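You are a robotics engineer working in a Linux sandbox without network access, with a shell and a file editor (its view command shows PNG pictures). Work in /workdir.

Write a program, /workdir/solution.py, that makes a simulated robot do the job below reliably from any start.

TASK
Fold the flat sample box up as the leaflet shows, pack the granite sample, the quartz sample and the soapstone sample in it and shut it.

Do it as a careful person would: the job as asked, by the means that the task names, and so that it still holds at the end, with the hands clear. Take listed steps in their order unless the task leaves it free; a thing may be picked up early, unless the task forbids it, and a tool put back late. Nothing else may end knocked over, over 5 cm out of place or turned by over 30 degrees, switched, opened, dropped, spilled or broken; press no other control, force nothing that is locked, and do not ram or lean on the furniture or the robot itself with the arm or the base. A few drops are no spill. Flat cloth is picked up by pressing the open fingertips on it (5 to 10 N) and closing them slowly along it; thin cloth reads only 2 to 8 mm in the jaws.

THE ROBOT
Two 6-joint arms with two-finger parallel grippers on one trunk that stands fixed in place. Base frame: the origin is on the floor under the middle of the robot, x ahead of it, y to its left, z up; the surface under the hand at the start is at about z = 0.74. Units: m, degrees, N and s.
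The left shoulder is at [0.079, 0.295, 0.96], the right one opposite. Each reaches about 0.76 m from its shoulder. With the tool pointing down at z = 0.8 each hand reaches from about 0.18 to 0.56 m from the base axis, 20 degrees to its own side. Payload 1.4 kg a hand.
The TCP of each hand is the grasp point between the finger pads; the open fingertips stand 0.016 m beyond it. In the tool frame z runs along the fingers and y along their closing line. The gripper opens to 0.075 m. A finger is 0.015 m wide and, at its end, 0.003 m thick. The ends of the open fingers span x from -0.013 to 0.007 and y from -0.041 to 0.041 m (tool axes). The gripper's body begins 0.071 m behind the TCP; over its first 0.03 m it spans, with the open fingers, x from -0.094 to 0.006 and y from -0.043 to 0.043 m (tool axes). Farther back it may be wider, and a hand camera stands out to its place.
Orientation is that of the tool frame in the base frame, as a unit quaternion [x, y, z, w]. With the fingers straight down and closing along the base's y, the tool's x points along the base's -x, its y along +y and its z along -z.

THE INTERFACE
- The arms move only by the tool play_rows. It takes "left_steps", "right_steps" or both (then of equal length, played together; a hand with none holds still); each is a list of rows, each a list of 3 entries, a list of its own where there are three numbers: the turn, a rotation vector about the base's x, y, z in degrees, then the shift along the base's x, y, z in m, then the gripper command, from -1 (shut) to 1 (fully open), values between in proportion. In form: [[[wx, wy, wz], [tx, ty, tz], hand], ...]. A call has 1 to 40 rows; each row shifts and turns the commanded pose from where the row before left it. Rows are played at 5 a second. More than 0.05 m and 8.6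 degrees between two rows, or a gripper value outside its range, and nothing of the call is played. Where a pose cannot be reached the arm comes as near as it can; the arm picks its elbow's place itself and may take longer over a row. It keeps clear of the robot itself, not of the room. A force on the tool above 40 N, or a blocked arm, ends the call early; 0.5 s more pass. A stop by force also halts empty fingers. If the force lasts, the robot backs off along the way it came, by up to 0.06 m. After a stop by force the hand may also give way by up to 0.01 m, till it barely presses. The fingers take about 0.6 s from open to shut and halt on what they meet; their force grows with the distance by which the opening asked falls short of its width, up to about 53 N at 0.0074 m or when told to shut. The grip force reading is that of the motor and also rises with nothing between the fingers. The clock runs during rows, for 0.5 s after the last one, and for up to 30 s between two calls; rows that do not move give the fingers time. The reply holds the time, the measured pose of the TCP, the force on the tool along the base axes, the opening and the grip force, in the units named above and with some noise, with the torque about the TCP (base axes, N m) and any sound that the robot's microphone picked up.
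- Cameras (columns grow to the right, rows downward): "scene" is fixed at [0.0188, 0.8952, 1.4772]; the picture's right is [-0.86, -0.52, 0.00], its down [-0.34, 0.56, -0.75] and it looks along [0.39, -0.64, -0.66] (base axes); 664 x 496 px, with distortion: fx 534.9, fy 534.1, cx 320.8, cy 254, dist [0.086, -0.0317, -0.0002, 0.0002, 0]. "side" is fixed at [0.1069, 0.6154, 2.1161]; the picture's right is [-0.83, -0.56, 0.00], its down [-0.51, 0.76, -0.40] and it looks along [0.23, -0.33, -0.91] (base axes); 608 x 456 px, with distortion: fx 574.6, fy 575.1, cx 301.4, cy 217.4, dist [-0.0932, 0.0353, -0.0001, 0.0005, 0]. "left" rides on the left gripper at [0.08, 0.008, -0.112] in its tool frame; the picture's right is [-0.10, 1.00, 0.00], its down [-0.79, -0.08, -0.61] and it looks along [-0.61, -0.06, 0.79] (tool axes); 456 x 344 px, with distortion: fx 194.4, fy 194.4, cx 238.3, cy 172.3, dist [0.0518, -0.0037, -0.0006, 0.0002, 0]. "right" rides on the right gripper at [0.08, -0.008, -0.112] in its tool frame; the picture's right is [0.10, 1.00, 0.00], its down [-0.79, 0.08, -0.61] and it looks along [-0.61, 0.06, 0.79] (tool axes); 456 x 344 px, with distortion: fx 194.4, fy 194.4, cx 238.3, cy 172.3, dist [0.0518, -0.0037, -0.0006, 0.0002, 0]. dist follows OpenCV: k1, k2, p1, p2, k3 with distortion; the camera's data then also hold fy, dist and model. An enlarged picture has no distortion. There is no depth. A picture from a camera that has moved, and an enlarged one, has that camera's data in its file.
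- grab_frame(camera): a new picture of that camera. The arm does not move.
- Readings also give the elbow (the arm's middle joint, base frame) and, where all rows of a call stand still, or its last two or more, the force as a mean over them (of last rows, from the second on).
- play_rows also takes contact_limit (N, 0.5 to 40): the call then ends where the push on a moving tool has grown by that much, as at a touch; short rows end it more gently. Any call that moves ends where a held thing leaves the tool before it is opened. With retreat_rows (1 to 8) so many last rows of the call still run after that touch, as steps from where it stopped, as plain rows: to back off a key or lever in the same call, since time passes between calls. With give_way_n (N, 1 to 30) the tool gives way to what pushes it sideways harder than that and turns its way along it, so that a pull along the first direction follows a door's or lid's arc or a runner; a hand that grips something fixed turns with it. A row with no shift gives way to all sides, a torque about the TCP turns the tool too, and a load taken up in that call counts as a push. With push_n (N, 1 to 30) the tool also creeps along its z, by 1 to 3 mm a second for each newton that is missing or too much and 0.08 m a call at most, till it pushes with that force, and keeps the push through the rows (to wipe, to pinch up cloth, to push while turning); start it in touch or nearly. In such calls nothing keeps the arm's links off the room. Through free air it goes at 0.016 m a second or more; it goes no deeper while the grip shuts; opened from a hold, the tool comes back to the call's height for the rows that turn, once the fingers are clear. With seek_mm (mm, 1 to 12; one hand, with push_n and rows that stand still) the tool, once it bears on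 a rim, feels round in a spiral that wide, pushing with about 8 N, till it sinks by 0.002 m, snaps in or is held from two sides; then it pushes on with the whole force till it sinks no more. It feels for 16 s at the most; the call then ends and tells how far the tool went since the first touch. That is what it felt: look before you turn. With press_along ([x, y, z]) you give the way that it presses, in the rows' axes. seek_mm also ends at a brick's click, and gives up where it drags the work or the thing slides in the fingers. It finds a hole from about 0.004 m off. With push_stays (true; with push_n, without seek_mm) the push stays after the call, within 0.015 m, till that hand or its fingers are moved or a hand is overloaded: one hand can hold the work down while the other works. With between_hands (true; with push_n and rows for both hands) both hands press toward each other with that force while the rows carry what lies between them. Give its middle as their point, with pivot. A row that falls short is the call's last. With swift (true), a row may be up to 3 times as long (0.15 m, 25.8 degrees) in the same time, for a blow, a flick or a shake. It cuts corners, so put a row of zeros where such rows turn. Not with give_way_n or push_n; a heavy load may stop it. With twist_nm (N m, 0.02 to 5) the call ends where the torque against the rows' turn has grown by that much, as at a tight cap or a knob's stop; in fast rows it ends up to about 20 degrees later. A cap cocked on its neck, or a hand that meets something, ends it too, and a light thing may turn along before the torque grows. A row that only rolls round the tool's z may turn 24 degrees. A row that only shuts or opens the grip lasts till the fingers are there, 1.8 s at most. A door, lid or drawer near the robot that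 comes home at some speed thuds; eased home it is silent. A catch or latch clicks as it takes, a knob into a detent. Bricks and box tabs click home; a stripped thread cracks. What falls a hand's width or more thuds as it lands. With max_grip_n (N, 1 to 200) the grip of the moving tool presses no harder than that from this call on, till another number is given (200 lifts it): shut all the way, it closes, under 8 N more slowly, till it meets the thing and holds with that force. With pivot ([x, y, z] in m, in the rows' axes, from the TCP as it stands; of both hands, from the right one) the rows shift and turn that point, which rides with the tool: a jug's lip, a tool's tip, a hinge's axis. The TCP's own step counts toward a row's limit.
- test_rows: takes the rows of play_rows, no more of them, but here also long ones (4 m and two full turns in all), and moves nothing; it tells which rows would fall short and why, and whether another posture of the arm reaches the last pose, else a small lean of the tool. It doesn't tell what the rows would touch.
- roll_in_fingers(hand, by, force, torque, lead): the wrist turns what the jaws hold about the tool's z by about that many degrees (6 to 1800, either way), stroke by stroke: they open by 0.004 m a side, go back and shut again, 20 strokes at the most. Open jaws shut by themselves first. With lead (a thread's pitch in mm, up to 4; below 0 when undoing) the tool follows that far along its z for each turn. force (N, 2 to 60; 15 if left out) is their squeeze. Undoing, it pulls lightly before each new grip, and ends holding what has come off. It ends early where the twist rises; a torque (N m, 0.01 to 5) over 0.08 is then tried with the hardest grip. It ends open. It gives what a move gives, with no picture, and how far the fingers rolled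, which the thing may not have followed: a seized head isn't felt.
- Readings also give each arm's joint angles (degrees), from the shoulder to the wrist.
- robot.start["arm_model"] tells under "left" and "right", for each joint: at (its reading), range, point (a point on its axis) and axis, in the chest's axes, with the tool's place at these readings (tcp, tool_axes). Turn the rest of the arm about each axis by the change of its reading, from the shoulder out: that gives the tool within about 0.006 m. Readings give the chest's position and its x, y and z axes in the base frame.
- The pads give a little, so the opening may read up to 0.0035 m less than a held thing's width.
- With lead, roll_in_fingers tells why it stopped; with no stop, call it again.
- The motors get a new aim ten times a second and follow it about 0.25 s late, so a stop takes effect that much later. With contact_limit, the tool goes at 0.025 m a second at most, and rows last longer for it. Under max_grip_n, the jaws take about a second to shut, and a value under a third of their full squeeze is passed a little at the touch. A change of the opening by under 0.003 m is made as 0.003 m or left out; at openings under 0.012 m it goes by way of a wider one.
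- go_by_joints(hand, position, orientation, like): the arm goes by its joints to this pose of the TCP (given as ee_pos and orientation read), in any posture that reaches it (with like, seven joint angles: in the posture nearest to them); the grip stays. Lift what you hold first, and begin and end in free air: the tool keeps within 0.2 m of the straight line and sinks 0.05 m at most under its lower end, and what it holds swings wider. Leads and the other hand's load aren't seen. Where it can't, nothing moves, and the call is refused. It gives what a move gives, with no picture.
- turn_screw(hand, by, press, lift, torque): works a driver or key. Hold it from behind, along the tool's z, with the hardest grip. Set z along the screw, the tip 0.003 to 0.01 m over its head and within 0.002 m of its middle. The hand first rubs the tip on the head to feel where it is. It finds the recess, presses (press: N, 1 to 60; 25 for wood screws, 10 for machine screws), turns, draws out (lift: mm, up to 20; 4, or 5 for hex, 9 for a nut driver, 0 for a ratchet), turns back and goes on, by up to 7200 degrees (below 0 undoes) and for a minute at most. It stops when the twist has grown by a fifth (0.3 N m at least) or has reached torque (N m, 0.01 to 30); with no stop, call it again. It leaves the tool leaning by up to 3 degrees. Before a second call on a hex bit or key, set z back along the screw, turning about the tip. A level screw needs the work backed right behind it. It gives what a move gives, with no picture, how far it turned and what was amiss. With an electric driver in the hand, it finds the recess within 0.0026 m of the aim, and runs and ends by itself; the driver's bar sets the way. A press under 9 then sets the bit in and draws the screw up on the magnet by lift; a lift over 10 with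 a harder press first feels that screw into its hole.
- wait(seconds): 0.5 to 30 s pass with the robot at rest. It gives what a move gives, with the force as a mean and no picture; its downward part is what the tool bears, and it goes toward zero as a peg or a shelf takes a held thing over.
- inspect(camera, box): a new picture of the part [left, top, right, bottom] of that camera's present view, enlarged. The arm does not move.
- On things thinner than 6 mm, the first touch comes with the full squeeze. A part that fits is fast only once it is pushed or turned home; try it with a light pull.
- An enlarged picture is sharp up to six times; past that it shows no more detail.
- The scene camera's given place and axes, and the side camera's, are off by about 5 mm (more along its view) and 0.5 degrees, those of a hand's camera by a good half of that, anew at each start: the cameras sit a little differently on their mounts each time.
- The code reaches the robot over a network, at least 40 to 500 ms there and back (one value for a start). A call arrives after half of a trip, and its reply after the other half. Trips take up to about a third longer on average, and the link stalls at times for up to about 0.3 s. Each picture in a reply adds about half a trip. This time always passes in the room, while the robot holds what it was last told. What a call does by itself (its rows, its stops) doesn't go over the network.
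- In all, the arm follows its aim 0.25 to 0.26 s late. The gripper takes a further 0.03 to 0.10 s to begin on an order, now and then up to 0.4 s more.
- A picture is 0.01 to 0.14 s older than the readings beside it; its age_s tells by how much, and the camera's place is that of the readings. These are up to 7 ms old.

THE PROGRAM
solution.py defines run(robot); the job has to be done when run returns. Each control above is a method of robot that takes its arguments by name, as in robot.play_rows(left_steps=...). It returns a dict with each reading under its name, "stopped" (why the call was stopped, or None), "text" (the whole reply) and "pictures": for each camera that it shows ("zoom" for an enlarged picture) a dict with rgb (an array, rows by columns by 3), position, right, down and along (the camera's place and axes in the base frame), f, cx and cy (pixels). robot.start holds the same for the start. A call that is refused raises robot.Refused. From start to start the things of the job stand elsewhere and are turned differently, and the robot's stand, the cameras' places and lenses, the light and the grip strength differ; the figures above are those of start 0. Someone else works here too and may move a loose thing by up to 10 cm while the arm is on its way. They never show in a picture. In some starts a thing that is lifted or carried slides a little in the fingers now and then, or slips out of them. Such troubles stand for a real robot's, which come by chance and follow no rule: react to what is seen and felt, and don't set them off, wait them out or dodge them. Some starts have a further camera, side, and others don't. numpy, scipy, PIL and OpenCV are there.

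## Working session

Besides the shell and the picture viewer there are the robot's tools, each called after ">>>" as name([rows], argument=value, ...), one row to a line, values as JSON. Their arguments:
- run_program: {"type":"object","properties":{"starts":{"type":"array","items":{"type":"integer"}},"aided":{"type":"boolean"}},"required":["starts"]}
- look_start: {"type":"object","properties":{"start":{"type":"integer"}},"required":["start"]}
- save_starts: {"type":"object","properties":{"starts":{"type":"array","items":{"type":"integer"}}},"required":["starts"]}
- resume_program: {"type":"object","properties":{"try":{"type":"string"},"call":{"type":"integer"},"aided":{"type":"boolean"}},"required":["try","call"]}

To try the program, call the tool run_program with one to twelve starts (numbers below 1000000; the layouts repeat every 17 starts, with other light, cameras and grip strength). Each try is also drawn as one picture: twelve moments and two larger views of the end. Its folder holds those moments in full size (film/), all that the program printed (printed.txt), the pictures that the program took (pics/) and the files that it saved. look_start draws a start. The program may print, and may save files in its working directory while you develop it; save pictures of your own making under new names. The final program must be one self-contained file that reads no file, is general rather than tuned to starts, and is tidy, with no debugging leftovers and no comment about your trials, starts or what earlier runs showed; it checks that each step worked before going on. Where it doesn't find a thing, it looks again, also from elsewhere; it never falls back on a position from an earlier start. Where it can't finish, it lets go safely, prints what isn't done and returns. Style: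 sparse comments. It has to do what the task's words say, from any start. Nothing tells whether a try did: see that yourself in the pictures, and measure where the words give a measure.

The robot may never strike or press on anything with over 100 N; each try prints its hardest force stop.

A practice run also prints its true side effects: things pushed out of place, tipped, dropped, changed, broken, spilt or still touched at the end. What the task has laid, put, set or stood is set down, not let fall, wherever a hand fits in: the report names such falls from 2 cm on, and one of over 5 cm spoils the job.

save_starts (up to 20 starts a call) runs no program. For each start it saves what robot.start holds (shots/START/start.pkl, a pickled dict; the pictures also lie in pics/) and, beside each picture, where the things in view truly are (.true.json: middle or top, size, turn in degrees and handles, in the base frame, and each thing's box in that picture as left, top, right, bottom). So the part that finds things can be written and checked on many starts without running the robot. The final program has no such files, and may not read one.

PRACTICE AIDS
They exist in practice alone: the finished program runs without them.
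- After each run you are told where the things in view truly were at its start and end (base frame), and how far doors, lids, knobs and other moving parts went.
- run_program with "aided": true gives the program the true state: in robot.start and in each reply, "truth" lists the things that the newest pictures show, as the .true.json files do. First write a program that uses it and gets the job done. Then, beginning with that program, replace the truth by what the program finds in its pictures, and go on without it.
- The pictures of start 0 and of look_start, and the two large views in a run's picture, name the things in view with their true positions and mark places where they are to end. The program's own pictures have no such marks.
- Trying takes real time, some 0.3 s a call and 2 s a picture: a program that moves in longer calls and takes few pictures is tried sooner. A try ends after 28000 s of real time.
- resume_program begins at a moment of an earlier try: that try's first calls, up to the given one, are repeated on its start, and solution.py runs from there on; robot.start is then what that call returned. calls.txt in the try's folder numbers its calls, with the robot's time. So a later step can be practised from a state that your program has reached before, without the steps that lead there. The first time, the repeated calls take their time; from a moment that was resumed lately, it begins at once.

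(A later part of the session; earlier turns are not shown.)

>>> run_program(starts=[84432,76273,73895,80220,106691,73091,128776,107629,148719,67342,150695,124432], aided=true)

```text
start 84432: the program ran to its end; ended at 1331 s after 650 calls; force stops 1, the hardest at 40 N; side effects: none; picture: runs/117_start84432/film.png
truly, at the start (base frame, m): flat sample box middle [0.441, 0.18, 0.741], turned -87.0 degrees; granite sample middle [0.319, -0.104, 0.764], turned -1.0 degrees; flat sample box inside top [0.443, 0.18, 0.743], turned -87.0 degrees; quartz sample middle [0.397, -0.108, 0.764], turned -6.0 degrees; soapstone sample middle [0.475, -0.112, 0.764], turned -2.0 degrees; flat sample box inner wall middle [0.289, 0.173, 0.741], turned to 0.0 degrees (shut 90.0, open 0.0); flat sample box wall top middle [0.313, 0.174, 0.741], turned to -0.0 degrees (shut 90.0, open 0.0); flat sample box front wall middle [0.338, 0.175, 0.741], turned to -0.0 degrees (shut 90.0, open 0.0); flat sample box right front ear middle [0.342, 0.057, 0.741], turned to -0.0 degrees (shut 90.0, open 0.0); flat sample box left front ear middle [0.33, 0.293, 0.741], turned to -0.0 degrees (shut 90.0, open 0.0); flat sample box right side middle [0.447, 0.062, 0.741], turned to 0.0 degrees (shut 90.0, open 0.0); flat sample box left side middle [0.436, 0.298, 0.741], turned to 0.0 degrees (shut 90.0, open 0.0); flat sample box back wall middle [0.544, 0.185, 0.741], turned to -0.0 degrees (shut 90.0, open 0.0); flat sample box right back ear middle [0.549, 0.067, 0.741], turned to 0.0 degrees (shut 90.0, open 0.0); flat sample box left back ear middle [0.538, 0.303, 0.741], turned to 0.0 degrees (shut 90.0, open 0.0); stone sample board middle [0.397,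 -0.108, 0.747], turned -3.0 degrees
truly, at the end (base frame, m): flat sample box middle [0.386, 0.321, 0.741], turned -179.0 degrees; granite sample middle [0.329, 0.316, 0.753], turned 1.0 degrees; flat sample box inside top [0.386, 0.319, 0.743], turned -179.0 degrees; quartz sample middle [0.438, 0.32, 0.753], turned 2.0 degrees; soapstone sample middle [0.385, 0.311, 0.753], turned 2.0 degrees; flat sample box right front ear middle [0.314, 0.398, 0.763], turned to 89.5 degrees (shut 90.0, open 0.0); flat sample box wall top middle [0.384, 0.399, 0.784], turned to 94.9 degrees (shut 90.0, open 0.0); flat sample box front wall middle [0.384, 0.403, 0.763], turned to 89.4 degrees (shut 90.0, open 0.0); flat sample box right side middle [0.289, 0.319, 0.763], turned to 89.8 degrees (shut 90.0, open 0.0); flat sample box inner wall middle [0.384, 0.396, 0.763], turned to 84.1 degrees (shut 90.0, open 0.0); flat sample box right lid wing middle [0.294, 0.314, 0.765], turned to 90.1 degrees (shut 90.0, open 0.0); flat sample box lid flap middle [0.384, 0.391, 0.761], turned to 84.3 degrees (shut 90.0, open 0.0); flat sample box lid middle [0.386, 0.314, 0.781], turned to 95.2 degrees (shut 90.0, open 0.0); stone sample board middle [0.397, -0.108, 0.747], turned -3.0 degrees; flat sample box left front ear middle [0.453, 0.401, 0.763], turned to 89.5 degrees (shut 90.0, open 0.0); flat sample box right back ear middle [0.315, 0.241, 0.763], turned to 89.3 degrees (shut 90.0, open 0.0)
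truly, parts that move: flat sample box inner wall turns from 90 (shut) to 0 (open) degrees: 0 at the start, -1 to 109.8 on the way, 84.1 at the end; flat sample box wall top turns from 90 (shut) to 0 (open) degrees: -0 at the start, -1.3 to 96.9 on the way, 94.9 at the end; flat sample box front wall turns from 90 (shut) to 0 (open) degrees: -0 at the start, -0 to 91.7 on the way, 89.4 at the end; flat sample box right front ear turns from 90 (shut) to 0 (open) degrees: -0 at the start, -20.1 to 152.5 on the way, 89.5 at the end; flat sample box left front ear turns from 90 (shut) to 0 (open) degrees: -0 at the start, -14.3 to 157.5 on the way, 89.5 at the end; flat sample box right side turns from 90 (shut) to 0 (open) degrees: 0 at the start, 0 to 143.6 on the way, 89.8 at the end; flat sample box left side turns from 90 (shut) to 0 (open) degrees: 0 at the start, 0 to 141.2 on the way, 89.8 at the end; flat sample box back wall turns from 90 (shut) to 0 (open) degrees: -0 at the start, -0.1 to 90.8 on the way, 87.2 at the end
DONE

start 76273: the program ran to its end; ended at 1490 s after 751 calls; force stops 1, the hardest at 40 N; side effects: none; picture: runs/117_start76273/film.png
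truly, at the start (base frame, m): flat sample box middle [0.335, 0.148, 0.741], turned -2.0 degrees; granite sample middle [0.385, -0.128, 0.764], turned -137.0 degrees; flat sample box inside top [0.335, 0.15, 0.743], turned -2.0 degrees; quartz sample middle [0.325, -0.178, 0.764], turned -142.0 degrees; soapstone sample middle [0.266, -0.229, 0.764], turned -138.0 degrees; stone sample board middle [0.325, -0.178, 0.747], turned -139.0 degrees; flat sample box left side middle [0.217, 0.151, 0.741], turned to 0.0 degrees (shut 90.0, open 0.0); flat sample box back wall middle [0.338, 0.251, 0.741], turned to -0.0 degrees (shut 90.0, open 0.0); flat sample box front wall middle [0.332, 0.045, 0.741], turned to -0.0 degrees (shut 90.0, open 0.0); flat sample box left back ear middle [0.221, 0.254, 0.741], turned to 0.0 degrees (shut 90.0, open 0.0); flat sample box wall top middle [0.332, 0.02, 0.741], turned to -0.0 degrees (shut 90.0, open 0.0); flat sample box inner wall middle [0.331, -0.004, 0.741], turned to 0.0 degrees (shut 90.0, open 0.0); flat sample box left front ear middle [0.214, 0.046, 0.741], turned to -0.0 degrees (shut 90.0, open 0.0); flat sample box right side middle [0.454, 0.145, 0.741], turned to 0.0 degrees (shut 90.0, open 0.0); flat sample box right back ear middle [0.456, 0.247, 0.741], turned to 0.0 degrees (shut 90.0, open 0.0); flat sample box right front ear middle [0.45, 0.039, 0.741], turned to -0.0 degrees (shut 90.0, open 0.0)
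truly, at the end (base frame, m): flat sample box middle [0.385, 0.315, 0.741], turned -177.0 degrees; granite sample middle [0.329, 0.308, 0.753], turned -177.0 degrees; flat sample box inside top [0.385, 0.313, 0.743], turned -177.0 degrees; quartz sample middle [0.437, 0.313, 0.753], turned -177.0 degrees; soapstone sample middle [0.385, 0.305, 0.753], turned -177.0 degrees; stone sample board middle [0.325, -0.179, 0.747], turned -139.0 degrees; flat sample box right front ear middle [0.313, 0.39, 0.763], turned to 89.5 degrees (shut 90.0, open 0.0); flat sample box wall top middle [0.382, 0.393, 0.784], turned to 94.1 degrees (shut 90.0, open 0.0); flat sample box front wall middle [0.382, 0.396, 0.763], turned to 89.4 degrees (shut 90.0, open 0.0); flat sample box inner wall middle [0.382, 0.389, 0.763], turned to 85.9 degrees (shut 90.0, open 0.0); flat sample box right side middle [0.289, 0.31, 0.763], turned to 89.8 degrees (shut 90.0, open 0.0); flat sample box lid flap middle [0.382, 0.385, 0.761], turned to 83.1 degrees (shut 90.0, open 0.0); flat sample box right lid wing middle [0.294, 0.305, 0.765], turned to 91.2 degrees (shut 90.0, open 0.0); scrap tray middle [0.55, -0.295, 0.753], turned -90.0 degrees; flat sample box lid middle [0.386, 0.307, 0.781], turned to 95.2 degrees (shut 90.0, open 0.0); flat sample box left front ear middle [0.451, 0.396, 0.763], turned to 89.5 degrees (shut 90.0, open 0.0)
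truly, parts that move: flat sample box left side turns from 90 (shut) to 0 (open) degrees: 0 at the start, 0 to 147.6 on the way, 89.8 at the end; flat sample box back wall turns from 90 (shut) to 0 (open) degrees: -0 at the start, -0.4 to 90.8 on the way, 87.2 at the end; flat sample box front wall turns from 90 (shut) to 0 (open) degrees: -0 at the start, -0 to 90.7 on the way, 89.4 at the end; flat sample box left back ear turns from 90 (shut) to 0 (open) degrees: 0 at the start, -26.7 to 156.7 on the way, 92 at the end; flat sample box wall top turns from 90 (shut) to 0 (open) degrees: -0 at the start, -0 to 97.8 on the way, 94.1 at the end; flat sample box inner wall turns from 90 (shut) to 0 (open) degrees: 0 at the start, 0 to 106.1 on the way, 85.9 at the end; flat sample box left front ear turns from 90 (shut) to 0 (open) degrees: -0 at the start, -26.3 to 157.4 on the way, 89.5 at the end; flat sample box right side turns from 90 (shut) to 0 (open) degrees: 0 at the start, 0 to 143.3 on the way, 89.8 at the end
DONE

start 73895: the program ran to its end; ended at 1226 s after 675 calls; force stops 0; side effects: none; picture: runs/117_start73895/film.png
truly, at the start (base frame, m): flat sample box middle [0.375, 0.187, 0.741], turned -98.0 degrees; granite sample middle [0.355, -0.05, 0.764], turned -87.0 degrees; flat sample box inside top [0.376, 0.187, 0.743], turned -98.0 degrees; quartz sample middle [0.356, -0.128, 0.764], turned -92.0 degrees; soapstone sample middle [0.358, -0.206, 0.764], turned -88.0 degrees; stone sample board middle [0.356, -0.128, 0.747], turned -89.0 degrees; flat sample box front wall middle [0.272, 0.201, 0.741], turned to -0.0 degrees (shut 90.0, open 0.0); flat sample box wall top middle [0.247, 0.204, 0.741],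 turned to -0.0 degrees (shut 90.0, open 0.0); flat sample box left side middle [0.39, 0.305, 0.741], turned to 0.0 degrees (shut 90.0, open 0.0); flat sample box inner wall middle [0.223, 0.207, 0.741], turned to 0.0 degrees (shut 90.0, open 0.0); flat sample box right side middle [0.359, 0.07, 0.741], turned to 0.0 degrees (shut 90.0, open 0.0); flat sample box back wall middle [0.477, 0.174, 0.741], turned to -0.0 degrees (shut 90.0, open 0.0); flat sample box left front ear middle [0.286, 0.318, 0.741], turned to -0.0 degrees (shut 90.0, open 0.0); flat sample box right front ear middle [0.255, 0.084, 0.741], turned to -0.0 degrees (shut 90.0, open 0.0); flat sample box left back ear middle [0.492, 0.291, 0.741], turned to 0.0 degrees (shut 90.0, open 0.0); flat sample box right back ear middle [0.461, 0.057, 0.741], turned to 0.0 degrees (shut 90.0, open 0.0)
truly, at the end (base frame, m): flat sample box middle [0.377, 0.328, 0.741], turned -177.0 degrees; granite sample middle [0.319, 0.321, 0.753], turned -178.0 degrees; flat sample box inside top [0.377, 0.327, 0.743], turned -177.0 degrees; quartz sample middle [0.427, 0.327, 0.753], turned -176.0 degrees; soapstone sample middle [0.372, 0.318, 0.753], turned -177.0 degrees; flat sample box wall top middle [0.373, 0.407, 0.784], turned to 91.7 degrees (shut 90.0, open 0.0); stone sample board middle [0.356, -0.128, 0.747], turned -89.0 degrees; flat sample box front wall middle [0.373, 0.41, 0.763], turned to 89.3 degrees (shut 90.0, open 0.0); flat sample box inner wall middle [0.373, 0.403, 0.763], turned to 87.4 degrees (shut 90.0, open 0.0); flat sample box right side middle [0.28, 0.324, 0.763], turned to 89.6 degrees (shut 90.0, open 0.0); flat sample box lid flap middle [0.373, 0.399, 0.761], turned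 to 84.3 degrees (shut 90.0, open 0.0); flat sample box right lid wing middle [0.285, 0.319, 0.765], turned to 91.1 degrees (shut 90.0, open 0.0); scrap tray middle [0.55, -0.245, 0.753], turned -90.0 degrees; flat sample box lid middle [0.377, 0.321, 0.781], turned to 95.2 degrees (shut 90.0, open 0.0); flat sample box left front ear middle [0.442, 0.41, 0.763], turned to 89.5 degrees (shut 90.0, open 0.0); flat sample box right back ear middle [0.308, 0.247, 0.763], turned to 89.3 degrees (shut 90.0, open 0.0)
truly, parts that move: flat sample box front wall turns from 90 (shut) to 0 (open) degrees: -0 at the start, -0 to 90.8 on the way, 89.3 at the end; flat sample box wall top turns from 90 (shut) to 0 (open) degrees: -0 at the start, -1.3 to 91.7 on the way, 91.7 at the end; flat sample box left side turns from 90 (shut) to 0 (open) degrees: 0 at the start, 0 to 142.7 on the way, 89.7 at the end; flat sample box inner wall turns from 90 (shut) to 0 (open) degrees: 0 at the start, -0.9 to 109.9 on the way, 87.4 at the end; flat sample box right side turns from 90 (shut) to 0 (open) degrees: 0 at the start, 0 to 142.6 on the way, 89.6 at the end; flat sample box back wall turns from 90 (shut) to 0 (open) degrees: -0 at the start, -0 to 90.7 on the way, 87.2 at the end; flat sample box left front ear turns from 90 (shut) to 0 (open) degrees: -0 at the start, -18.3 to 157.9 on the way, 89.5 at the end; flat sample box right front ear turns from 90 (shut) to 0 (open) degrees: -0 at the start, -17.9 to 154.4 on the way, 89.5 at the end
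DONE

start 80220: the program ran to its end; ended at 1688 s after 887 calls; force stops 1, the hardest at 40 N; side effects: none; picture: runs/117_start80220/film.png
truly, at the start (base frame, m): flat sample box middle [0.324, 0.172, 0.741], turned 37.0 degrees; granite sample middle [0.321, -0.306, 0.764], turned 71.0 degrees; flat sample box inside top [0.323, 0.173, 0.743], turned 37.0 degrees; quartz sample middle [0.349, -0.233, 0.764], turned 66.0 degrees; soapstone sample middle [0.377, -0.16, 0.764], turned 70.0 degrees; flat sample box front wall middle [0.386, 0.089, 0.741], turned to -0.0 degrees (shut 90.0, open 0.0); flat sample box wall top middle [0.401, 0.069, 0.741], turned to -0.0 degrees (shut 90.0, open 0.0); flat sample box left front ear middle [0.293, 0.017, 0.741], turned to 0.0 degrees (shut 90.0, open 0.0); flat sample box left side middle [0.23, 0.101, 0.741], turned to 0.0 degrees (shut 90.0, open 0.0); flat sample box inner wall middle [0.416, 0.049, 0.741], turned to 0.0 degrees (shut 90.0, open 0.0); flat sample box back wall middle [0.263, 0.254, 0.741], turned to -0.0 degrees (shut 90.0, open 0.0); flat sample box right front ear middle [0.482, 0.158, 0.741], turned to -0.0 degrees (shut 90.0, open 0.0); flat sample box right side middle [0.419, 0.242, 0.741], turned to 0.0 degrees (shut 90.0, open 0.0); flat sample box left back ear middle [0.168, 0.183, 0.741], turned to 0.0 degrees (shut 90.0, open 0.0); stone sample board middle [0.349, -0.233, 0.747], turned 69.0 degrees; flat sample box right back ear middle [0.357, 0.324, 0.741], turned to 0.0 degrees (shut 90.0, open 0.0)
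truly, at the end (base frame, m): flat sample box middle [0.403, 0.334, 0.741], turned -177.0 degrees; granite sample middle [0.346, 0.321, 0.753], turned 2.0 degrees; flat sample box inside top [0.403, 0.333, 0.743], turned -177.0 degrees; quartz sample middle [0.455, 0.329, 0.753], turned 3.0 degrees; soapstone sample middle [0.401, 0.335, 0.753], turned 3.0 degrees; stone sample board middle [0.349, -0.233, 0.747], turned 69.0 degrees; flat sample box right front ear middle [0.329, 0.409, 0.763], turned to 89.5 degrees (shut 90.0, open 0.0); flat sample box wall top middle [0.399, 0.413, 0.784], turned to 94.4 degrees (shut 90.0, open 0.0); scrap tray middle [0.55, -0.345, 0.753], turned -90.0 degrees; flat sample box right side middle [0.306, 0.329, 0.763], turned to 89.7 degrees (shut 90.0, open 0.0); flat sample box right lid wing middle [0.311, 0.325, 0.765], turned to 90.8 degrees (shut 90.0, open 0.0); flat sample box front wall middle [0.399, 0.416, 0.763], turned to 89.4 degrees (shut 90.0, open 0.0); flat sample box inner wall middle [0.399, 0.409, 0.763], turned to 84.8 degrees (shut 90.0, open 0.0); flat sample box lid flap middle [0.399, 0.404, 0.761], turned to 84.1 degrees (shut 90.0, open 0.0); flat sample box lid middle [0.403, 0.327, 0.781], turned to 95.3 degrees (shut 90.0, open 0.0); flat sample box left front ear middle [0.468, 0.416, 0.763], turned to 89.5 degrees (shut 90.0, open 0.0)
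truly, parts that move: flat sample box front wall turns from 90 (shut) to 0 (open) degrees: -0 at the start, -0.6 to 91.6 on the way, 89.4 at the end; flat sample box wall top turns from 90 (shut) to 0 (open) degrees: -0 at the start, -0 to 98.9 on the way, 94.4 at the end; flat sample box left front ear turns from 90 (shut) to 0 (open) degrees: 0 at the start, -16.5 to 153.4 on the way, 89.5 at the end; flat sample box left side turns from 90 (shut) to 0 (open) degrees: 0 at the start, 0 to 143.8 on the way, 89.7 at the end; flat sample box inner wall turns from 90 (shut) to 0 (open) degrees: 0 at the start, 0 to 108.8 on the way, 84.8 at the end; flat sample box back wall turns from 90 (shut) to 0 (open) degrees: -0 at the start, -0.5 to 90.7 on the way, 87.2 at the end; flat sample box right front ear turns from 90 (shut) to 0 (open) degrees: -0 at the start, -21 to 156 on the way, 89.5 at the end; flat sample box right side turns from 90 (shut) to 0 (open) degrees: 0 at the start, 0 to 143.6 on the way, 89.7 at the end
DONE

start 106691: the program ran to its end; ended at 1546 s after 726 calls; force stops 0; side effects: none; picture: runs/117_start106691/film.png
truly, at the start (base frame, m): flat sample box middle [0.44, 0.229, 0.741], turned -119.0 degrees; granite sample middle [0.399, -0.015, 0.764], turned -107.0 degrees; flat sample box inside top [0.442, 0.228, 0.743], turned -119.0 degrees; quartz sample middle [0.374, -0.088, 0.764], turned -112.0 degrees; soapstone sample middle [0.349, -0.162, 0.764], turned -108.0 degrees; flat sample box right front ear middle [0.291, 0.176, 0.741], turned to -0.0 degrees (shut 90.0, open 0.0); flat sample box front wall middle [0.35, 0.279, 0.741], turned to -0.0 degrees (shut 90.0, open 0.0); flat sample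 box wall top middle [0.328, 0.291, 0.741], turned to -0.0 degrees (shut 90.0, open 0.0); flat sample box inner wall middle [0.307, 0.302, 0.741], turned to 0.0 degrees (shut 90.0, open 0.0); flat sample box right side middle [0.384, 0.126, 0.741], turned to 0.0 degrees (shut 90.0, open 0.0); stone sample board middle [0.374, -0.088, 0.747], turned -109.0 degrees; flat sample box left front ear middle [0.405, 0.383, 0.741], turned to -0.0 degrees (shut 90.0, open 0.0); flat sample box right back ear middle [0.474, 0.077, 0.741], turned to 0.0 degrees (shut 90.0, open 0.0); flat sample box left side middle [0.497, 0.333, 0.741], turned to 0.0 degrees (shut 90.0, open 0.0); flat sample box back wall middle [0.531, 0.18, 0.741], turned to -0.0 degrees (shut 90.0, open 0.0); flat sample box left back ear middle [0.587, 0.284, 0.741], turned to 0.0 degrees (shut 90.0, open 0.0)
truly, at the end (base frame, m): flat sample box middle [0.383, 0.365, 0.742], turned -179.0 degrees; granite sample middle [0.399, -0.015, 0.764], turned -107.0 degrees; flat sample box inside top [0.383, 0.363, 0.743], turned -179.0 degrees; quartz sample middle [0.374, -0.088, 0.764], turned -112.0 degrees; soapstone sample middle [0.349, -0.162, 0.764], turned -108.0 degrees; flat sample box right front ear middle [0.308, 0.442, 0.768], turned to 89.8 degrees (shut 90.0, open 0.0); flat sample box right side middle [0.283, 0.363, 0.763], turned to 78.7 degrees (shut 90.0, open 0.0); flat sample box inner wall middle [0.381, 0.517, 0.742], turned to -0.1 degrees (shut 90.0, open 0.0); flat sample box wall top middle [0.382, 0.493, 0.742], turned to -0.1 degrees (shut 90.0, open 0.0); flat sample box front wall middle [0.382, 0.468, 0.742], turned to 0.7 degrees (shut 90.0, open 0.0); flat sample box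 right back ear middle [0.308, 0.282, 0.767], turned to 80.9 degrees (shut 90.0, open 0.0); flat sample box left front ear middle [0.458, 0.445, 0.769], turned to 88.4 degrees (shut 90.0, open 0.0); stone sample board middle [0.374, -0.088, 0.747], turned -109.0 degrees; scrap tray middle [0.6, -0.245, 0.753], turned -90.0 degrees; flat sample box left side middle [0.485, 0.366, 0.763], turned to 75.8 degrees (shut 90.0, open 0.0); flat sample box back wall middle [0.385, 0.262, 0.742], turned to -0.0 degrees (shut 90.0, open 0.0)
truly, parts that move: flat sample box right front ear turns from 90 (shut) to 0 (open) degrees: -0 at the start, -15.2 to 153.5 on the way, 89.8 at the end; flat sample box front wall turns from 90 (shut) to 0 (open) degrees: -0 at the start, -0 to 10.6 on the way, 0.7 at the end; flat sample box wall top turns from 90 (shut) to 0 (open) degrees: -0 at the start, -0.3 to 9.2 on the way, -0.1 at the end; flat sample box inner wall turns from 90 (shut) to 0 (open) degrees: 0 at the start, -0.2 to 8.1 on the way, -0.1 at the end; flat sample box right side turns from 90 (shut) to 0 (open) degrees: 0 at the start, 0 to 141.7 on the way, 78.7 at the end; flat sample box left front ear turns from 90 (shut) to 0 (open) degrees: -0 at the start, -23.4 to 157.1 on the way, 88.4 at the end; flat sample box right back ear turns from 90 (shut) to 0 (open) degrees: 0 at the start, -15.2 to 159.9 on the way, 80.9 at the end; flat sample box left side turns from 90 (shut) to 0 (open) degrees: 0 at the start, 0 to 144.6 on the way, 75.8 at the end
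GAVE UP the left hand met too much resistance

start 73091: the program ran to its end; ended at 1430 s after 762 calls; force stops 0; side effects: none; picture: runs/117_start73091/film.png
truly, at the start (base frame, m): flat sample box middle [0.424, 0.182, 0.741], turned -85.0 degrees; granite sample middle [0.473, -0.099, 0.764], turned 10.0 degrees; flat sample box inside top [0.426, 0.183, 0.743], turned -85.0 degrees; quartz sample middle [0.55, -0.088, 0.764], turned 5.0 degrees; soapstone sample middle [0.627, -0.077, 0.764], turned 9.0 degrees; flat sample box left front ear middle [0.309, 0.29, 0.741], turned to -0.0 degrees (shut 90.0, open 0.0); flat sample box front wall middle [0.322, 0.173, 0.741], turned to -0.0 degrees (shut 90.0, open 0.0); flat sample box left side middle [0.414, 0.3, 0.741], turned to 0.0 degrees (shut 90.0, open 0.0); flat sample box wall top middle [0.297, 0.171, 0.741], turned to -0.0 degrees (shut 90.0, open 0.0); flat sample box inner wall middle [0.272, 0.168, 0.741], turned to -0.0 degrees (shut 90.0, open 0.0); flat sample box left back ear middle [0.516, 0.309, 0.741], turned to 0.0 degrees (shut 90.0, open 0.0); flat sample box back wall middle [0.527, 0.192, 0.741], turned to -0.0 degrees (shut 90.0, open 0.0); flat sample box right front ear middle [0.33, 0.055, 0.741], turned to -0.0 degrees (shut 90.0, open 0.0); flat sample box right side middle [0.435, 0.065, 0.741], turned to 0.0 degrees (shut 90.0, open 0.0); flat sample box right back ear middle [0.537, 0.075, 0.741], turned to 0.0 degrees (shut 90.0, open 0.0); flat sample box left lid wing middle [0.618, 0.309, 0.741], turned to 0.0 degrees (shut 90.0, open 0.0)
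truly, at the end (base frame, m): flat sample box middle [0.382, 0.32, 0.741], turned -178.0 degrees; granite sample middle [0.326, 0.315, 0.753], turned 1.0 degrees; flat sample box inside top [0.382, 0.318, 0.743], turned -178.0 degrees; quartz sample middle [0.437, 0.313, 0.753], turned 2.0 degrees; soapstone sample middle [0.381, 0.309, 0.753], turned 2.0 degrees; flat sample box right front ear middle [0.31, 0.396, 0.763], turned to 89.5 degrees (shut 90.0, open 0.0); flat sample box wall top middle [0.38, 0.398, 0.784], turned to 95.0 degrees (shut 90.0, open 0.0); flat sample box front wall middle [0.38, 0.402, 0.763], turned to 89.3 degrees (shut 90.0, open 0.0); flat sample box right side middle [0.286, 0.317, 0.763], turned to 89.8 degrees (shut 90.0, open 0.0); flat sample box inner wall middle [0.38, 0.394, 0.763], turned to 84.1 degrees (shut 90.0, open 0.0); flat sample box right lid wing middle [0.291, 0.312, 0.765], turned to 89.8 degrees (shut 90.0, open 0.0); flat sample box lid flap middle [0.38, 0.39, 0.761], turned to 84.3 degrees (shut 90.0, open 0.0); flat sample box lid middle [0.383, 0.313, 0.781], turned to 95.2 degrees (shut 90.0, open 0.0); flat sample box left front ear middle [0.449, 0.4, 0.763], turned to 89.5 degrees (shut 90.0, open 0.0); flat sample box right back ear middle [0.313, 0.239, 0.763], turned to 89.3 degrees (shut 90.0, open 0.0); scrap tray middle [0.65, -0.295, 0.753], turned -90.0 degrees
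truly, parts that move: flat sample box left front ear turns from 90 (shut) to 0 (open) degrees: -0 at the start, -27.7 to 155.7 on the way, 89.5 at the end; flat sample box front wall turns from 90 (shut) to 0 (open) degrees: -0 at the start, -0 to 91.5 on the way, 89.3 at the end; flat sample box left side turns from 90 (shut) to 0 (open) degrees: 0 at the start, 0 to 148.3 on the way, 89.8 at the end; flat sample box wall top turns from 90 (shut) to 0 (open) degrees: -0 at the start, -0.4 to 98.8 on the way, 95 at the end; flat sample box inner wall turns from 90 (shut) to 0 (open) degrees: -0 at the start, -0.2 to 108 on the way, 84.1 at the end; flat sample box left back ear turns from 90 (shut) to 0 (open) degrees: 0 at the start, -27.9 to 153.9 on the way, 90.8 at the end; flat sample box back wall turns from 90 (shut) to 0 (open) degrees: -0 at the start, -0.3 to 90.7 on the way, 87.2 at the end; flat sample box right front ear turns from 90 (shut) to 0 (open) degrees: -0 at the start, -13.4 to 151.6 on the way, 89.5 at the end
DONE

start 128776: the program ran to its end; ended at 1662 s after 929 calls; force stops 0; side effects: none; picture: runs/117_start128776/film.png
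truly, at the start (base frame, m): flat sample box middle [0.413, 0.115, 0.741], turned -102.0 degrees; granite sample middle [0.371, -0.132, 0.764], turned -4.0 degrees; flat sample box inside top [0.415, 0.114, 0.743], turned -102.0 degrees; quartz sample middle [0.449, -0.14, 0.764], turned -9.0 degrees; soapstone sample middle [0.527, -0.147, 0.764], turned -5.0 degrees; flat sample box front wall middle [0.312, 0.136, 0.741], turned to -0.0 degrees (shut 90.0, open 0.0); flat sample box wall top middle [0.288, 0.141, 0.741], turned to -0.0 degrees (shut 90.0, open 0.0); flat sample box inner wall middle [0.264, 0.146, 0.741], turned to 0.0 degrees (shut 90.0, open 0.0); flat sample box right front ear middle [0.286, 0.021, 0.741], turned to -0.0 degrees (shut 90.0, open 0.0); flat sample box left front ear middle [0.335, 0.252, 0.741], turned to -0.0 degrees (shut 90.0, open 0.0); flat sample box right side middle [0.389, -0.001, 0.741], turned to 0.0 degrees (shut 90.0, open 0.0); flat sample box left side middle [0.438, 0.23, 0.741], turned to 0.0 degrees (shut 90.0, open 0.0); flat sample box back wall middle [0.514, 0.093, 0.741], turned to -0.0 degrees (shut 90.0, open 0.0); flat sample box right back ear middle [0.489, -0.022, 0.741], turned to 0.0 degrees (shut 90.0, open 0.0); flat sample box left back ear middle [0.538, 0.209, 0.741], turned to 0.0 degrees (shut 90.0, open 0.0); stone sample board middle [0.449, -0.14, 0.747], turned -6.0 degrees
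truly, at the end (base frame, m): flat sample box middle [0.391, 0.317, 0.741], turned -177.0 degrees; granite sample middle [0.333, 0.309, 0.753], turned 3.0 degrees; flat sample box inside top [0.391, 0.316, 0.743], turned -177.0 degrees; quartz sample middle [0.444, 0.309, 0.753], turned 3.0 degrees; soapstone sample middle [0.39, 0.31, 0.753], turned 4.0 degrees; flat sample box right front ear middle [0.317, 0.392, 0.763], turned to 89.5 degrees (shut 90.0, open 0.0); flat sample box wall top middle [0.387, 0.396, 0.784], turned to 94.0 degrees (shut 90.0, open 0.0); flat sample box front wall middle [0.387, 0.399, 0.763], turned to 89.4 degrees (shut 90.0, open 0.0); stone sample board middle [0.449, -0.14, 0.747], turned -6.0 degrees; flat sample box inner wall middle [0.387, 0.392, 0.763], turned to 85.8 degrees (shut 90.0, open 0.0); flat sample box right side middle [0.295, 0.312, 0.763], turned to 89.8 degrees (shut 90.0, open 0.0); flat sample box lid flap middle [0.387, 0.388, 0.761], turned to 83.3 degrees (shut 90.0, open 0.0); flat sample box right lid wing middle [0.299, 0.307, 0.765], turned to 90.3 degrees (shut 90.0, open 0.0); scrap tray middle [0.6, -0.345, 0.753], turned -90.0 degrees; flat sample box lid middle [0.391, 0.31, 0.781], turned to 95.2 degrees (shut 90.0, open 0.0); flat sample box left front ear middle [0.456, 0.399, 0.763], turned to 89.5 degrees (shut 90.0, open 0.0)
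truly, parts that move: flat sample box front wall turns from 90 (shut) to 0 (open) degrees: -0 at the start, -0 to 91.5 on the way, 89.4 at the end; flat sample box wall top turns from 90 (shut) to 0 (open) degrees: -0 at the start, -0.5 to 94.7 on the way, 94 at the end; flat sample box inner wall turns from 90 (shut) to 0 (open) degrees: 0 at the start, -0.3 to 111.5 on the way, 85.8 at the end; flat sample box right front ear turns from 90 (shut) to 0 (open) degrees: -0 at the start, -18.7 to 154.6 on the way, 89.5 at the end; flat sample box left front ear turns from 90 (shut) to 0 (open) degrees: -0 at the start, -22 to 157.5 on the way, 89.5 at the end; flat sample box right side turns from 90 (shut) to 0 (open) degrees: 0 at the start, 0 to 144.7 on the way, 89.8 at the end; flat sample box left side turns from 90 (shut) to 0 (open) degrees: 0 at the start, 0 to 144.1 on the way, 89.8 at the end; flat sample box back wall turns from 90 (shut) to 0 (open) degrees: -0 at the start, -0 to 90.7 on the way, 87.2 at the end
DONE

start 107629: the program ran to its end; ended at 1597 s after 919 calls; force stops 0; side effects: none; picture: runs/117_start107629/film.png
truly, at the start (base frame, m): flat sample box middle [0.386, 0.197, 0.741], turned -98.0 degrees; granite sample middle [0.401, -0.163, 0.764], turned 94.0 degrees; flat sample box inside top [0.388, 0.197, 0.743], turned -98.0 degrees; quartz sample middle [0.399, -0.085, 0.764], turned 89.0 degrees; soapstone sample middle [0.397, -0.007, 0.764], turned 93.0 degrees; flat sample box front wall middle [0.284, 0.212, 0.741], turned to -0.0 degrees (shut 90.0, open 0.0); flat sample box back wall middle [0.488, 0.183, 0.741], turned to -0.0 degrees (shut 90.0, open 0.0); flat sample box right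 side middle [0.37, 0.08, 0.741], turned to 0.0 degrees (shut 90.0, open 0.0); flat sample box wall top middle [0.259, 0.215, 0.741], turned to -0.0 degrees (shut 90.0, open 0.0); flat sample box left side middle [0.402, 0.314, 0.741], turned to 0.0 degrees (shut 90.0, open 0.0); flat sample box inner wall middle [0.235, 0.218, 0.741], turned to 0.0 degrees (shut 90.0, open 0.0); flat sample box right front ear middle [0.265, 0.095, 0.741], turned to -0.0 degrees (shut 90.0, open 0.0); flat sample box left front ear middle [0.298, 0.329, 0.741], turned to -0.0 degrees (shut 90.0, open 0.0); flat sample box right back ear middle [0.471, 0.066, 0.741], turned to 0.0 degrees (shut 90.0, open 0.0); flat sample box left back ear middle [0.504, 0.3, 0.741], turned to 0.0 degrees (shut 90.0, open 0.0); flat sample box lid middle [0.585, 0.169, 0.741], turned to 0.0 degrees (shut 90.0, open 0.0)
truly, at the end (base frame, m): flat sample box middle [0.39, 0.354, 0.741], turned -176.0 degrees; granite sample middle [0.33, 0.344, 0.753], turned 3.0 degrees; flat sample box inside top [0.39, 0.352, 0.743], turned -176.0 degrees; quartz sample middle [0.441, 0.362, 0.753], turned 3.0 degrees; soapstone sample middle [0.388, 0.342, 0.753], turned -177.0 degrees; flat sample box right front ear middle [0.316, 0.427, 0.763], turned to 89.5 degrees (shut 90.0, open 0.0); flat sample box wall top middle [0.385, 0.432, 0.784], turned to 94.5 degrees (shut 90.0, open 0.0); flat sample box right side middle [0.293, 0.348, 0.763], turned to 89.8 degrees (shut 90.0, open 0.0); flat sample box front wall middle [0.385, 0.435, 0.763], turned to 89.4 degrees (shut 90.0, open 0.0); flat sample box right lid wing middle [0.298, 0.343, 0.765], turned to 88.6 degrees (shut 90.0, open 0.0); flat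 sample box inner wall middle [0.385, 0.428, 0.763], turned to 84.5 degrees (shut 90.0, open 0.0); flat sample box lid flap middle [0.385, 0.424, 0.761], turned to 84.3 degrees (shut 90.0, open 0.0); flat sample box lid middle [0.39, 0.347, 0.781], turned to 95.2 degrees (shut 90.0, open 0.0); stone sample board middle [0.399, -0.085, 0.747], turned 92.0 degrees; flat sample box left front ear middle [0.454, 0.436, 0.763], turned to 89.5 degrees (shut 90.0, open 0.0); flat sample box right back ear middle [0.323, 0.271, 0.763], turned to 89.3 degrees (shut 90.0, open 0.0)
truly, parts that move: flat sample box front wall turns from 90 (shut) to 0 (open) degrees: -0 at the start, -0.4 to 91.6 on the way, 89.4 at the end; flat sample box back wall turns from 90 (shut) to 0 (open) degrees: -0 at the start, -0.2 to 90.7 on the way, 87.2 at the end; flat sample box right side turns from 90 (shut) to 0 (open) degrees: 0 at the start, 0 to 145.3 on the way, 89.8 at the end; flat sample box wall top turns from 90 (shut) to 0 (open) degrees: -0 at the start, -0.5 to 99 on the way, 94.5 at the end; flat sample box left side turns from 90 (shut) to 0 (open) degrees: 0 at the start, 0 to 144.7 on the way, 89.8 at the end; flat sample box inner wall turns from 90 (shut) to 0 (open) degrees: 0 at the start, -0.2 to 109.1 on the way, 84.5 at the end; flat sample box right front ear turns from 90 (shut) to 0 (open) degrees: -0 at the start, -25.2 to 153.8 on the way, 89.5 at the end; flat sample box left front ear turns from 90 (shut) to 0 (open) degrees: -0 at the start, -23.6 to 155.1 on the way, 89.5 at the end
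DONE

start 148719: the program ran to its end; ended at 1394 s after 685 calls; force stops 0; side effects: none; picture: runs/117_start148719/film.png
truly, at the start (base frame, m): flat sample box middle [0.399, 0.19, 0.741], turned -104.0 degrees; granite sample middle [0.432, -0.013, 0.764], turned -92.0 degrees; flat sample box inside top [0.4, 0.19, 0.743], turned -104.0 degrees; quartz sample middle [0.427, -0.091, 0.764], turned -97.0 degrees; soapstone sample middle [0.422, -0.169, 0.764], turned -93.0 degrees; flat sample box right front ear middle [0.268, 0.101, 0.741], turned to -0.0 degrees (shut 90.0, open 0.0); flat sample box front wall middle [0.299, 0.215, 0.741], turned to -0.0 degrees (shut 90.0, open 0.0); flat sample box right side middle [0.37, 0.075, 0.741], turned to 0.0 degrees (shut 90.0, open 0.0); flat sample box wall top middle [0.274, 0.221, 0.741], turned to -0.0 degrees (shut 90.0, open 0.0); flat sample box inner wall middle [0.251, 0.227, 0.741], turned to -0.0 degrees (shut 90.0, open 0.0); stone sample board middle [0.427, -0.091, 0.747], turned -94.0 degrees; flat sample box right back ear middle [0.47, 0.051, 0.741], turned to 0.0 degrees (shut 90.0, open 0.0); flat sample box left front ear middle [0.325, 0.33, 0.741], turned to 0.0 degrees (shut 90.0, open 0.0); flat sample box back wall middle [0.499, 0.165, 0.741], turned to -0.0 degrees (shut 90.0, open 0.0); flat sample box left side middle [0.427, 0.305, 0.741], turned to 0.0 degrees (shut 90.0, open 0.0); flat sample box left back ear middle [0.527, 0.28, 0.741], turned to 0.0 degrees (shut 90.0, open 0.0)
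truly, at the end (base frame, m): flat sample box middle [0.379, 0.36, 0.741], turned -180.0 degrees; flat sample box inside top [0.379, 0.359, 0.743], turned -180.0 degrees; quartz sample middle [0.431, 0.358, 0.753], turned -179.0 degrees; soapstone sample middle [0.379, 0.353, 0.753], turned -180.0 degrees; flat sample box right front ear middle [0.309, 0.438, 0.763], turned to 89.5 degrees (shut 90.0, open 0.0); flat sample box wall top middle [0.378, 0.439, 0.784], turned to 92.7 degrees (shut 90.0, open 0.0); flat sample box right side middle [0.282, 0.36, 0.763], turned to 89.7 degrees (shut 90.0, open 0.0); flat sample box right lid wing middle [0.286, 0.355, 0.765], turned to 88.1 degrees (shut 90.0, open 0.0); flat sample box front wall middle [0.378, 0.442, 0.763], turned to 89.3 degrees (shut 90.0, open 0.0); flat sample box inner wall middle [0.378, 0.435, 0.763], turned to 86.4 degrees (shut 90.0, open 0.0); flat sample box lid flap middle [0.378, 0.431, 0.761], turned to 84.3 degrees (shut 90.0, open 0.0); flat sample box lid middle [0.379, 0.353, 0.781], turned to 95.2 degrees (shut 90.0, open 0.0); flat sample box left front ear middle [0.448, 0.439, 0.763], turned to 89.5 degrees (shut 90.0, open 0.0); flat sample box right back ear middle [0.307, 0.281, 0.763], turned to 89.3 degrees (shut 90.0, open 0.0); stone sample board middle [0.427, -0.091, 0.747], turned -94.0 degrees; flat sample box back wall middle [0.38, 0.278, 0.763], turned to 87.2 degrees (shut 90.0, open 0.0)
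truly, parts that move: flat sample box right front ear turns from 90 (shut) to 0 (open) degrees: -0 at the start, -13.8 to 154 on the way, 89.5 at the end; flat sample box front wall turns from 90 (shut) to 0 (open) degrees: -0 at the start, -0 to 91.5 on the way, 89.3 at the end; flat sample box right side turns from 90 (shut) to 0 (open) degrees: 0 at the start, 0 to 141.1 on the way, 89.7 at the end; flat sample box wall top turns from 90 (shut) to 0 (open) degrees: -0 at the start, -0 to 98.1 on the way, 92.7 at the end; flat sample box inner wall turns from 90 (shut) to 0 (open) degrees: -0 at the start, -0 to 106.1 on the way, 86.4 at the end; flat sample box right back ear turns from 90 (shut) to 0 (open) degrees: 0 at the start, -13.8 to 158.9 on the way, 89.3 at the end; flat sample box left front ear turns from 90 (shut) to 0 (open) degrees: 0 at the start, -23.2 to 158.4 on the way, 89.5 at the end; flat sample box back wall turns from 90 (shut) to 0 (open) degrees: -0 at the start, -0.3 to 90.9 on the way, 87.2 at the end
DONE

start 67342: the program ran to its end; ended at 1265 s after 688 calls; force stops 0; side effects: none; picture: runs/117_start67342/film.png
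truly, at the start (base frame, m): flat sample box middle [0.427, 0.203, 0.741], turned -82.0 degrees; granite sample middle [0.448, -0.008, 0.764], turned -106.0 degrees; flat sample box inside top [0.429, 0.203, 0.743], turned -82.0 degrees; quartz sample middle [0.424, -0.082, 0.764], turned -111.0 degrees; soapstone sample middle [0.4, -0.157, 0.764], turned -107.0 degrees; flat sample box front wall middle [0.325, 0.189, 0.741], turned to -0.0 degrees (shut 90.0, open 0.0); flat sample box left front ear middle [0.307, 0.306, 0.741], turned to -0.0 degrees (shut 90.0, open 0.0); flat sample box wall top middle [0.3, 0.186, 0.741], turned to -0.0 degrees (shut 90.0, open 0.0); flat sample box inner wall middle [0.276, 0.182, 0.741], turned to 0.0 degrees (shut 90.0, open 0.0); flat sample box left side middle [0.411, 0.32, 0.741], turned to 0.0 degrees (shut 90.0, open 0.0); flat sample box right front ear middle [0.339, 0.072, 0.741], turned to -0.0 degrees (shut 90.0, open 0.0); flat sample box right side middle [0.443, 0.086, 0.741], turned to 0.0 degrees (shut 90.0, open 0.0); flat sample box back wall middle [0.53, 0.217, 0.741], turned to -0.0 degrees (shut 90.0, open 0.0); flat sample box left back ear middle [0.513, 0.334, 0.741], turned to 0.0 degrees (shut 90.0, open 0.0); flat sample box right back ear middle [0.545, 0.1, 0.741], turned to 0.0 degrees (shut 90.0, open 0.0); flat sample box lid middle [0.627, 0.23, 0.741], turned to 0.0 degrees (shut 90.0, open 0.0)
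truly, at the end (base frame, m): flat sample box middle [0.386, 0.382, 0.741], turned -178.0 degrees; granite sample middle [0.329, 0.377, 0.753], turned -178.0 degrees; flat sample box inside top [0.387, 0.38, 0.743], turned -178.0 degrees; quartz sample middle [0.441, 0.382, 0.753], turned -178.0 degrees; soapstone sample middle [0.382, 0.375, 0.753], turned 2.0 degrees; flat sample box right front ear middle [0.315, 0.458, 0.763], turned to 89.5 degrees (shut 90.0, open 0.0); flat sample box wall top middle [0.384, 0.46, 0.784], turned to 94.9 degrees (shut 90.0, open 0.0); flat sample box right side middle [0.29, 0.379, 0.763], turned to 89.8 degrees (shut 90.0, open 0.0); flat sample box right lid wing middle [0.295, 0.374, 0.765], turned to 89.6 degrees (shut 90.0, open 0.0); flat sample box front wall middle [0.384, 0.464, 0.763], turned to 89.3 degrees (shut 90.0, open 0.0); flat sample box inner wall middle [0.384, 0.457, 0.763], turned to 84.1 degrees (shut 90.0, open 0.0); flat sample box lid flap middle [0.385, 0.452, 0.761], turned to 84.3 degrees (shut 90.0, open 0.0); flat sample box lid middle [0.387, 0.375, 0.781], turned to 95.2 degrees (shut 90.0, open 0.0); flat sample box right back ear middle [0.316, 0.301, 0.763], turned to 89.3 degrees (shut 90.0, open 0.0); flat sample box left front ear middle [0.454, 0.462, 0.763], turned to 89.5 degrees (shut 90.0, open 0.0); stone sample board middle [0.424, -0.083, 0.747], turned -108.0 degrees
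truly, parts that move: flat sample box front wall turns from 90 (shut) to 0 (open) degrees: -0 at the start, -0.5 to 91.7 on the way, 89.3 at the end; flat sample box left front ear turns from 90 (shut) to 0 (open) degrees: -0 at the start, -21.9 to 156.4 on the way, 89.5 at the end; flat sample box wall top turns from 90 (shut) to 0 (open) degrees: -0 at the start, -0.4 to 98 on the way, 94.9 at the end; flat sample box inner wall turns from 90 (shut) to 0 (open) degrees: 0 at the start, -0.1 to 110.7 on the way, 84.1 at the end; flat sample box left side turns from 90 (shut) to 0 (open) degrees: 0 at the start, 0 to 144.1 on the way, 89.8 at the end; flat sample box right front ear turns from 90 (shut) to 0 (open) degrees: -0 at the start, -7.8 to 150.9 on the way, 89.5 at the end; flat sample box right side turns from 90 (shut) to 0 (open) degrees: 0 at the start, 0 to 138.1 on the way, 89.8 at the end; flat sample box back wall turns from 90 (shut) to 0 (open) degrees: -0 at the start, -0.9 to 90.8 on the way, 87.2 at the end
DONE

start 150695: the program ran to its end; ended at 1411 s after 677 calls; force stops 0; side effects: none; picture: runs/117_start150695/film.png
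truly, at the start (base frame, m): flat sample box middle [0.379, 0.18, 0.741], turned -76.0 degrees; granite sample middle [0.416, -0.199, 0.764], turned 114.0 degrees; flat sample box inside top [0.38, 0.18, 0.743], turned -76.0 degrees; quartz sample middle [0.388, -0.126, 0.764], turned 109.0 degrees; soapstone sample middle [0.359, -0.054, 0.764], turned 113.0 degrees; stone sample board middle [0.388, -0.126, 0.747], turned 112.0 degrees; flat sample box right front ear middle [0.306, 0.04, 0.741], turned to -0.0 degrees (shut 90.0, open 0.0); flat sample box front wall middle [0.279, 0.154, 0.741], turned to -0.0 degrees (shut 90.0, open 0.0); flat sample box wall top middle [0.255, 0.148, 0.741], turned to -0.0 degrees (shut 90.0, open 0.0); flat sample box right side middle [0.408, 0.066, 0.741], turned to 0.0 degrees (shut 90.0, open 0.0); flat sample box inner wall middle [0.231, 0.142, 0.741], turned to 0.0 degrees (shut 90.0, open 0.0); flat sample box left front ear middle [0.247, 0.268, 0.741], turned to -0.0 degrees (shut 90.0, open 0.0); flat sample box left side middle [0.349, 0.295, 0.741], turned to 0.0 degrees (shut 90.0, open 0.0); flat sample box back wall middle [0.479, 0.206, 0.741], turned to -0.0 degrees (shut 90.0, open 0.0); flat sample box right back ear middle [0.507, 0.091, 0.741], turned to 0.0 degrees (shut 90.0, open 0.0); flat sample box left back ear middle [0.449, 0.32, 0.741], turned to 0.0 degrees (shut 90.0, open 0.0)
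truly, at the end (base frame, m): flat sample box middle [0.387, 0.338, 0.741], turned -180.0 degrees; granite sample middle [0.328, 0.327, 0.753], turned 0.0 degrees; flat sample box inside top [0.387, 0.337, 0.743], turned -180.0 degrees; quartz sample middle [0.441, 0.331, 0.753], turned 179.0 degrees; soapstone sample middle [0.384, 0.331, 0.753], turned -179.0 degrees; flat sample box right front ear middle [0.317, 0.417, 0.763], turned to 89.5 degrees (shut 90.0, open 0.0); flat sample box wall top middle [0.387, 0.417, 0.784], turned to 95.0 degrees (shut 90.0, open 0.0); flat sample box right side middle [0.29, 0.338, 0.763], turned to 89.8 degrees (shut 90.0, open 0.0); flat sample box right lid wing middle [0.295, 0.333, 0.765], turned to 91.4 degrees (shut 90.0, open 0.0); flat sample box front wall middle [0.387, 0.42, 0.763], turned to 89.3 degrees (shut 90.0, open 0.0); flat sample box inner wall middle [0.387, 0.413, 0.763], turned to 84.0 degrees (shut 90.0, open 0.0); flat sample box lid flap middle [0.387, 0.409, 0.762], turned to 84.7 degrees (shut 90.0, open 0.0); stone sample board middle [0.388, -0.127, 0.747], turned 112.0 degrees; flat sample box lid middle [0.387, 0.331, 0.782], turned to 94.8 degrees (shut 90.0, open 0.0); flat sample box left front ear middle [0.456, 0.417, 0.763], turned to 89.5 degrees (shut 90.0, open 0.0); flat sample box right back ear middle [0.315, 0.26, 0.763], turned to 89.5 degrees (shut 90.0, open 0.0)
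truly, parts that move: flat sample box right front ear turns from 90 (shut) to 0 (open) degrees: -0 at the start, -15.2 to 152.5 on the way, 89.5 at the end; flat sample box front wall turns from 90 (shut) to 0 (open) degrees: -0 at the start, -0 to 91.5 on the way, 89.3 at the end; flat sample box wall top turns from 90 (shut) to 0 (open) degrees: -0 at the start, -0.1 to 98.9 on the way, 95 at the end; flat sample box right side turns from 90 (shut) to 0 (open) degrees: 0 at the start, 0 to 141.6 on the way, 89.8 at the end; flat sample box inner wall turns from 90 (shut) to 0 (open) degrees: 0 at the start, 0 to 109.2 on the way, 84 at the end; flat sample box left front ear turns from 90 (shut) to 0 (open) degrees: -0 at the start, -16.7 to 157.5 on the way, 89.5 at the end; flat sample box left side turns from 90 (shut) to 0 (open) degrees: 0 at the start, 0 to 142.1 on the way, 89.8 at the end; flat sample box back wall turns from 90 (shut) to 0 (open) degrees: -0 at the start, -0.8 to 90.9 on the way, 87.2 at the end
DONE

start 124432: the program ran to its end; ended at 1210 s after 686 calls; force stops 0; side effects: none; picture: runs/117_start124432/film.png
truly, at the start (base frame, m): flat sample box middle [0.433, 0.241, 0.741], turned 25.0 degrees; granite sample middle [0.39, -0.161, 0.764], turned 47.0 degrees; flat sample box inside top [0.433, 0.242, 0.743], turned 25.0 degrees; quartz sample middle [0.445, -0.106, 0.764], turned 42.0 degrees; soapstone sample middle [0.501, -0.051, 0.764], turned 46.0 degrees; stone sample board middle [0.445, -0.106, 0.747], turned 45.0 degrees; flat sample box left side middle [0.326, 0.191, 0.741], turned to 0.0 degrees (shut 90.0, open 0.0); flat sample box left front ear middle [0.371, 0.095, 0.741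], turned to -0.0 degrees (shut 90.0, open 0.0); flat sample box left back ear middle [0.283, 0.284, 0.741], turned to 0.0 degrees (shut 90.0, open 0.0); flat sample box front wall middle [0.477, 0.147, 0.741], turned to -0.0 degrees (shut 90.0, open 0.0); flat sample box wall top middle [0.488, 0.125, 0.741], turned to -0.0 degrees (shut 90.0, open 0.0); flat sample box inner wall middle [0.498, 0.103, 0.741], turned to 0.0 degrees (shut 90.0, open 0.0); flat sample box back wall middle [0.39, 0.334, 0.741], turned to -0.0 degrees (shut 90.0, open 0.0); flat sample box left lid wing middle [0.249, 0.38, 0.741], turned to 0.0 degrees (shut 90.0, open 0.0); flat sample box lid middle [0.348, 0.423, 0.741], turned to -0.0 degrees (shut 90.0, open 0.0); flat sample box right side middle [0.54, 0.291, 0.741], turned to 0.0 degrees (shut 90.0, open 0.0)
truly, at the end (base frame, m): flat sample box middle [0.388, 0.325, 0.741], turned 178.0 degrees; granite sample middle [0.333, 0.331, 0.753], turned -2.0 degrees; flat sample box inside top [0.388, 0.324, 0.743], turned 178.0 degrees; quartz sample middle [0.443, 0.322, 0.753], turned -3.0 degrees; soapstone sample middle [0.385, 0.324, 0.753], turned -3.0 degrees; flat sample box right front ear middle [0.321, 0.406, 0.763], turned to 89.5 degrees (shut 90.0, open 0.0); flat sample box wall top middle [0.391, 0.404, 0.784], turned to 94.9 degrees (shut 90.0, open 0.0); flat sample box right side middle [0.292, 0.329, 0.763], turned to 89.8 degrees (shut 90.0, open 0.0); flat sample box right lid wing middle [0.296, 0.324, 0.765], turned to 91.2 degrees (shut 90.0, open 0.0); flat sample box front wall middle [0.391, 0.407, 0.763], turned to 89.3 degrees (shut 90.0, open 0.0); flat sample box inner wall middle [0.391, 0.4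, 0.763], turned to 84.1 degrees (shut 90.0, open 0.0); flat sample box lid flap middle [0.39, 0.396, 0.761], turned to 84.3 degrees (shut 90.0, open 0.0); flat sample box lid middle [0.388, 0.318, 0.781], turned to 95.2 degrees (shut 90.0, open 0.0); stone sample board middle [0.445, -0.106, 0.747], turned 45.0 degrees; flat sample box left front ear middle [0.46, 0.401, 0.763], turned to 89.5 degrees (shut 90.0, open 0.0); flat sample box right back ear middle [0.313, 0.249, 0.763], turned to 89.3 degrees (shut 90.0, open 0.0)
truly, parts that move: flat sample box left side turns from 90 (shut) to 0 (open) degrees: 0 at the start, 0 to 145.1 on the way, 89.8 at the end; flat sample box left front ear turns from 90 (shut) to 0 (open) degrees: -0 at the start, -19.4 to 155.9 on the way, 89.5 at the end; flat sample box left back ear turns from 90 (shut) to 0 (open) degrees: 0 at the start, -19.8 to 157 on the way, 91.3 at the end; flat sample box front wall turns from 90 (shut) to 0 (open) degrees: -0 at the start, -0 to 91 on the way, 89.3 at the end; flat sample box wall top turns from 90 (shut) to 0 (open) degrees: -0 at the start, -0.6 to 98.5 on the way, 94.9 at the end; flat sample box inner wall turns from 90 (shut) to 0 (open) degrees: 0 at the start, -0.8 to 107.4 on the way, 84.1 at the end; flat sample box back wall turns from 90 (shut) to 0 (open) degrees: -0 at the start, -0.4 to 90.7 on the way, 87.2 at the end; flat sample box left lid wing turns from 90 (shut) to 0 (open) degrees: 0 at the start, 0 to 167.6 on the way, 93.7 at the end
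DONE
```

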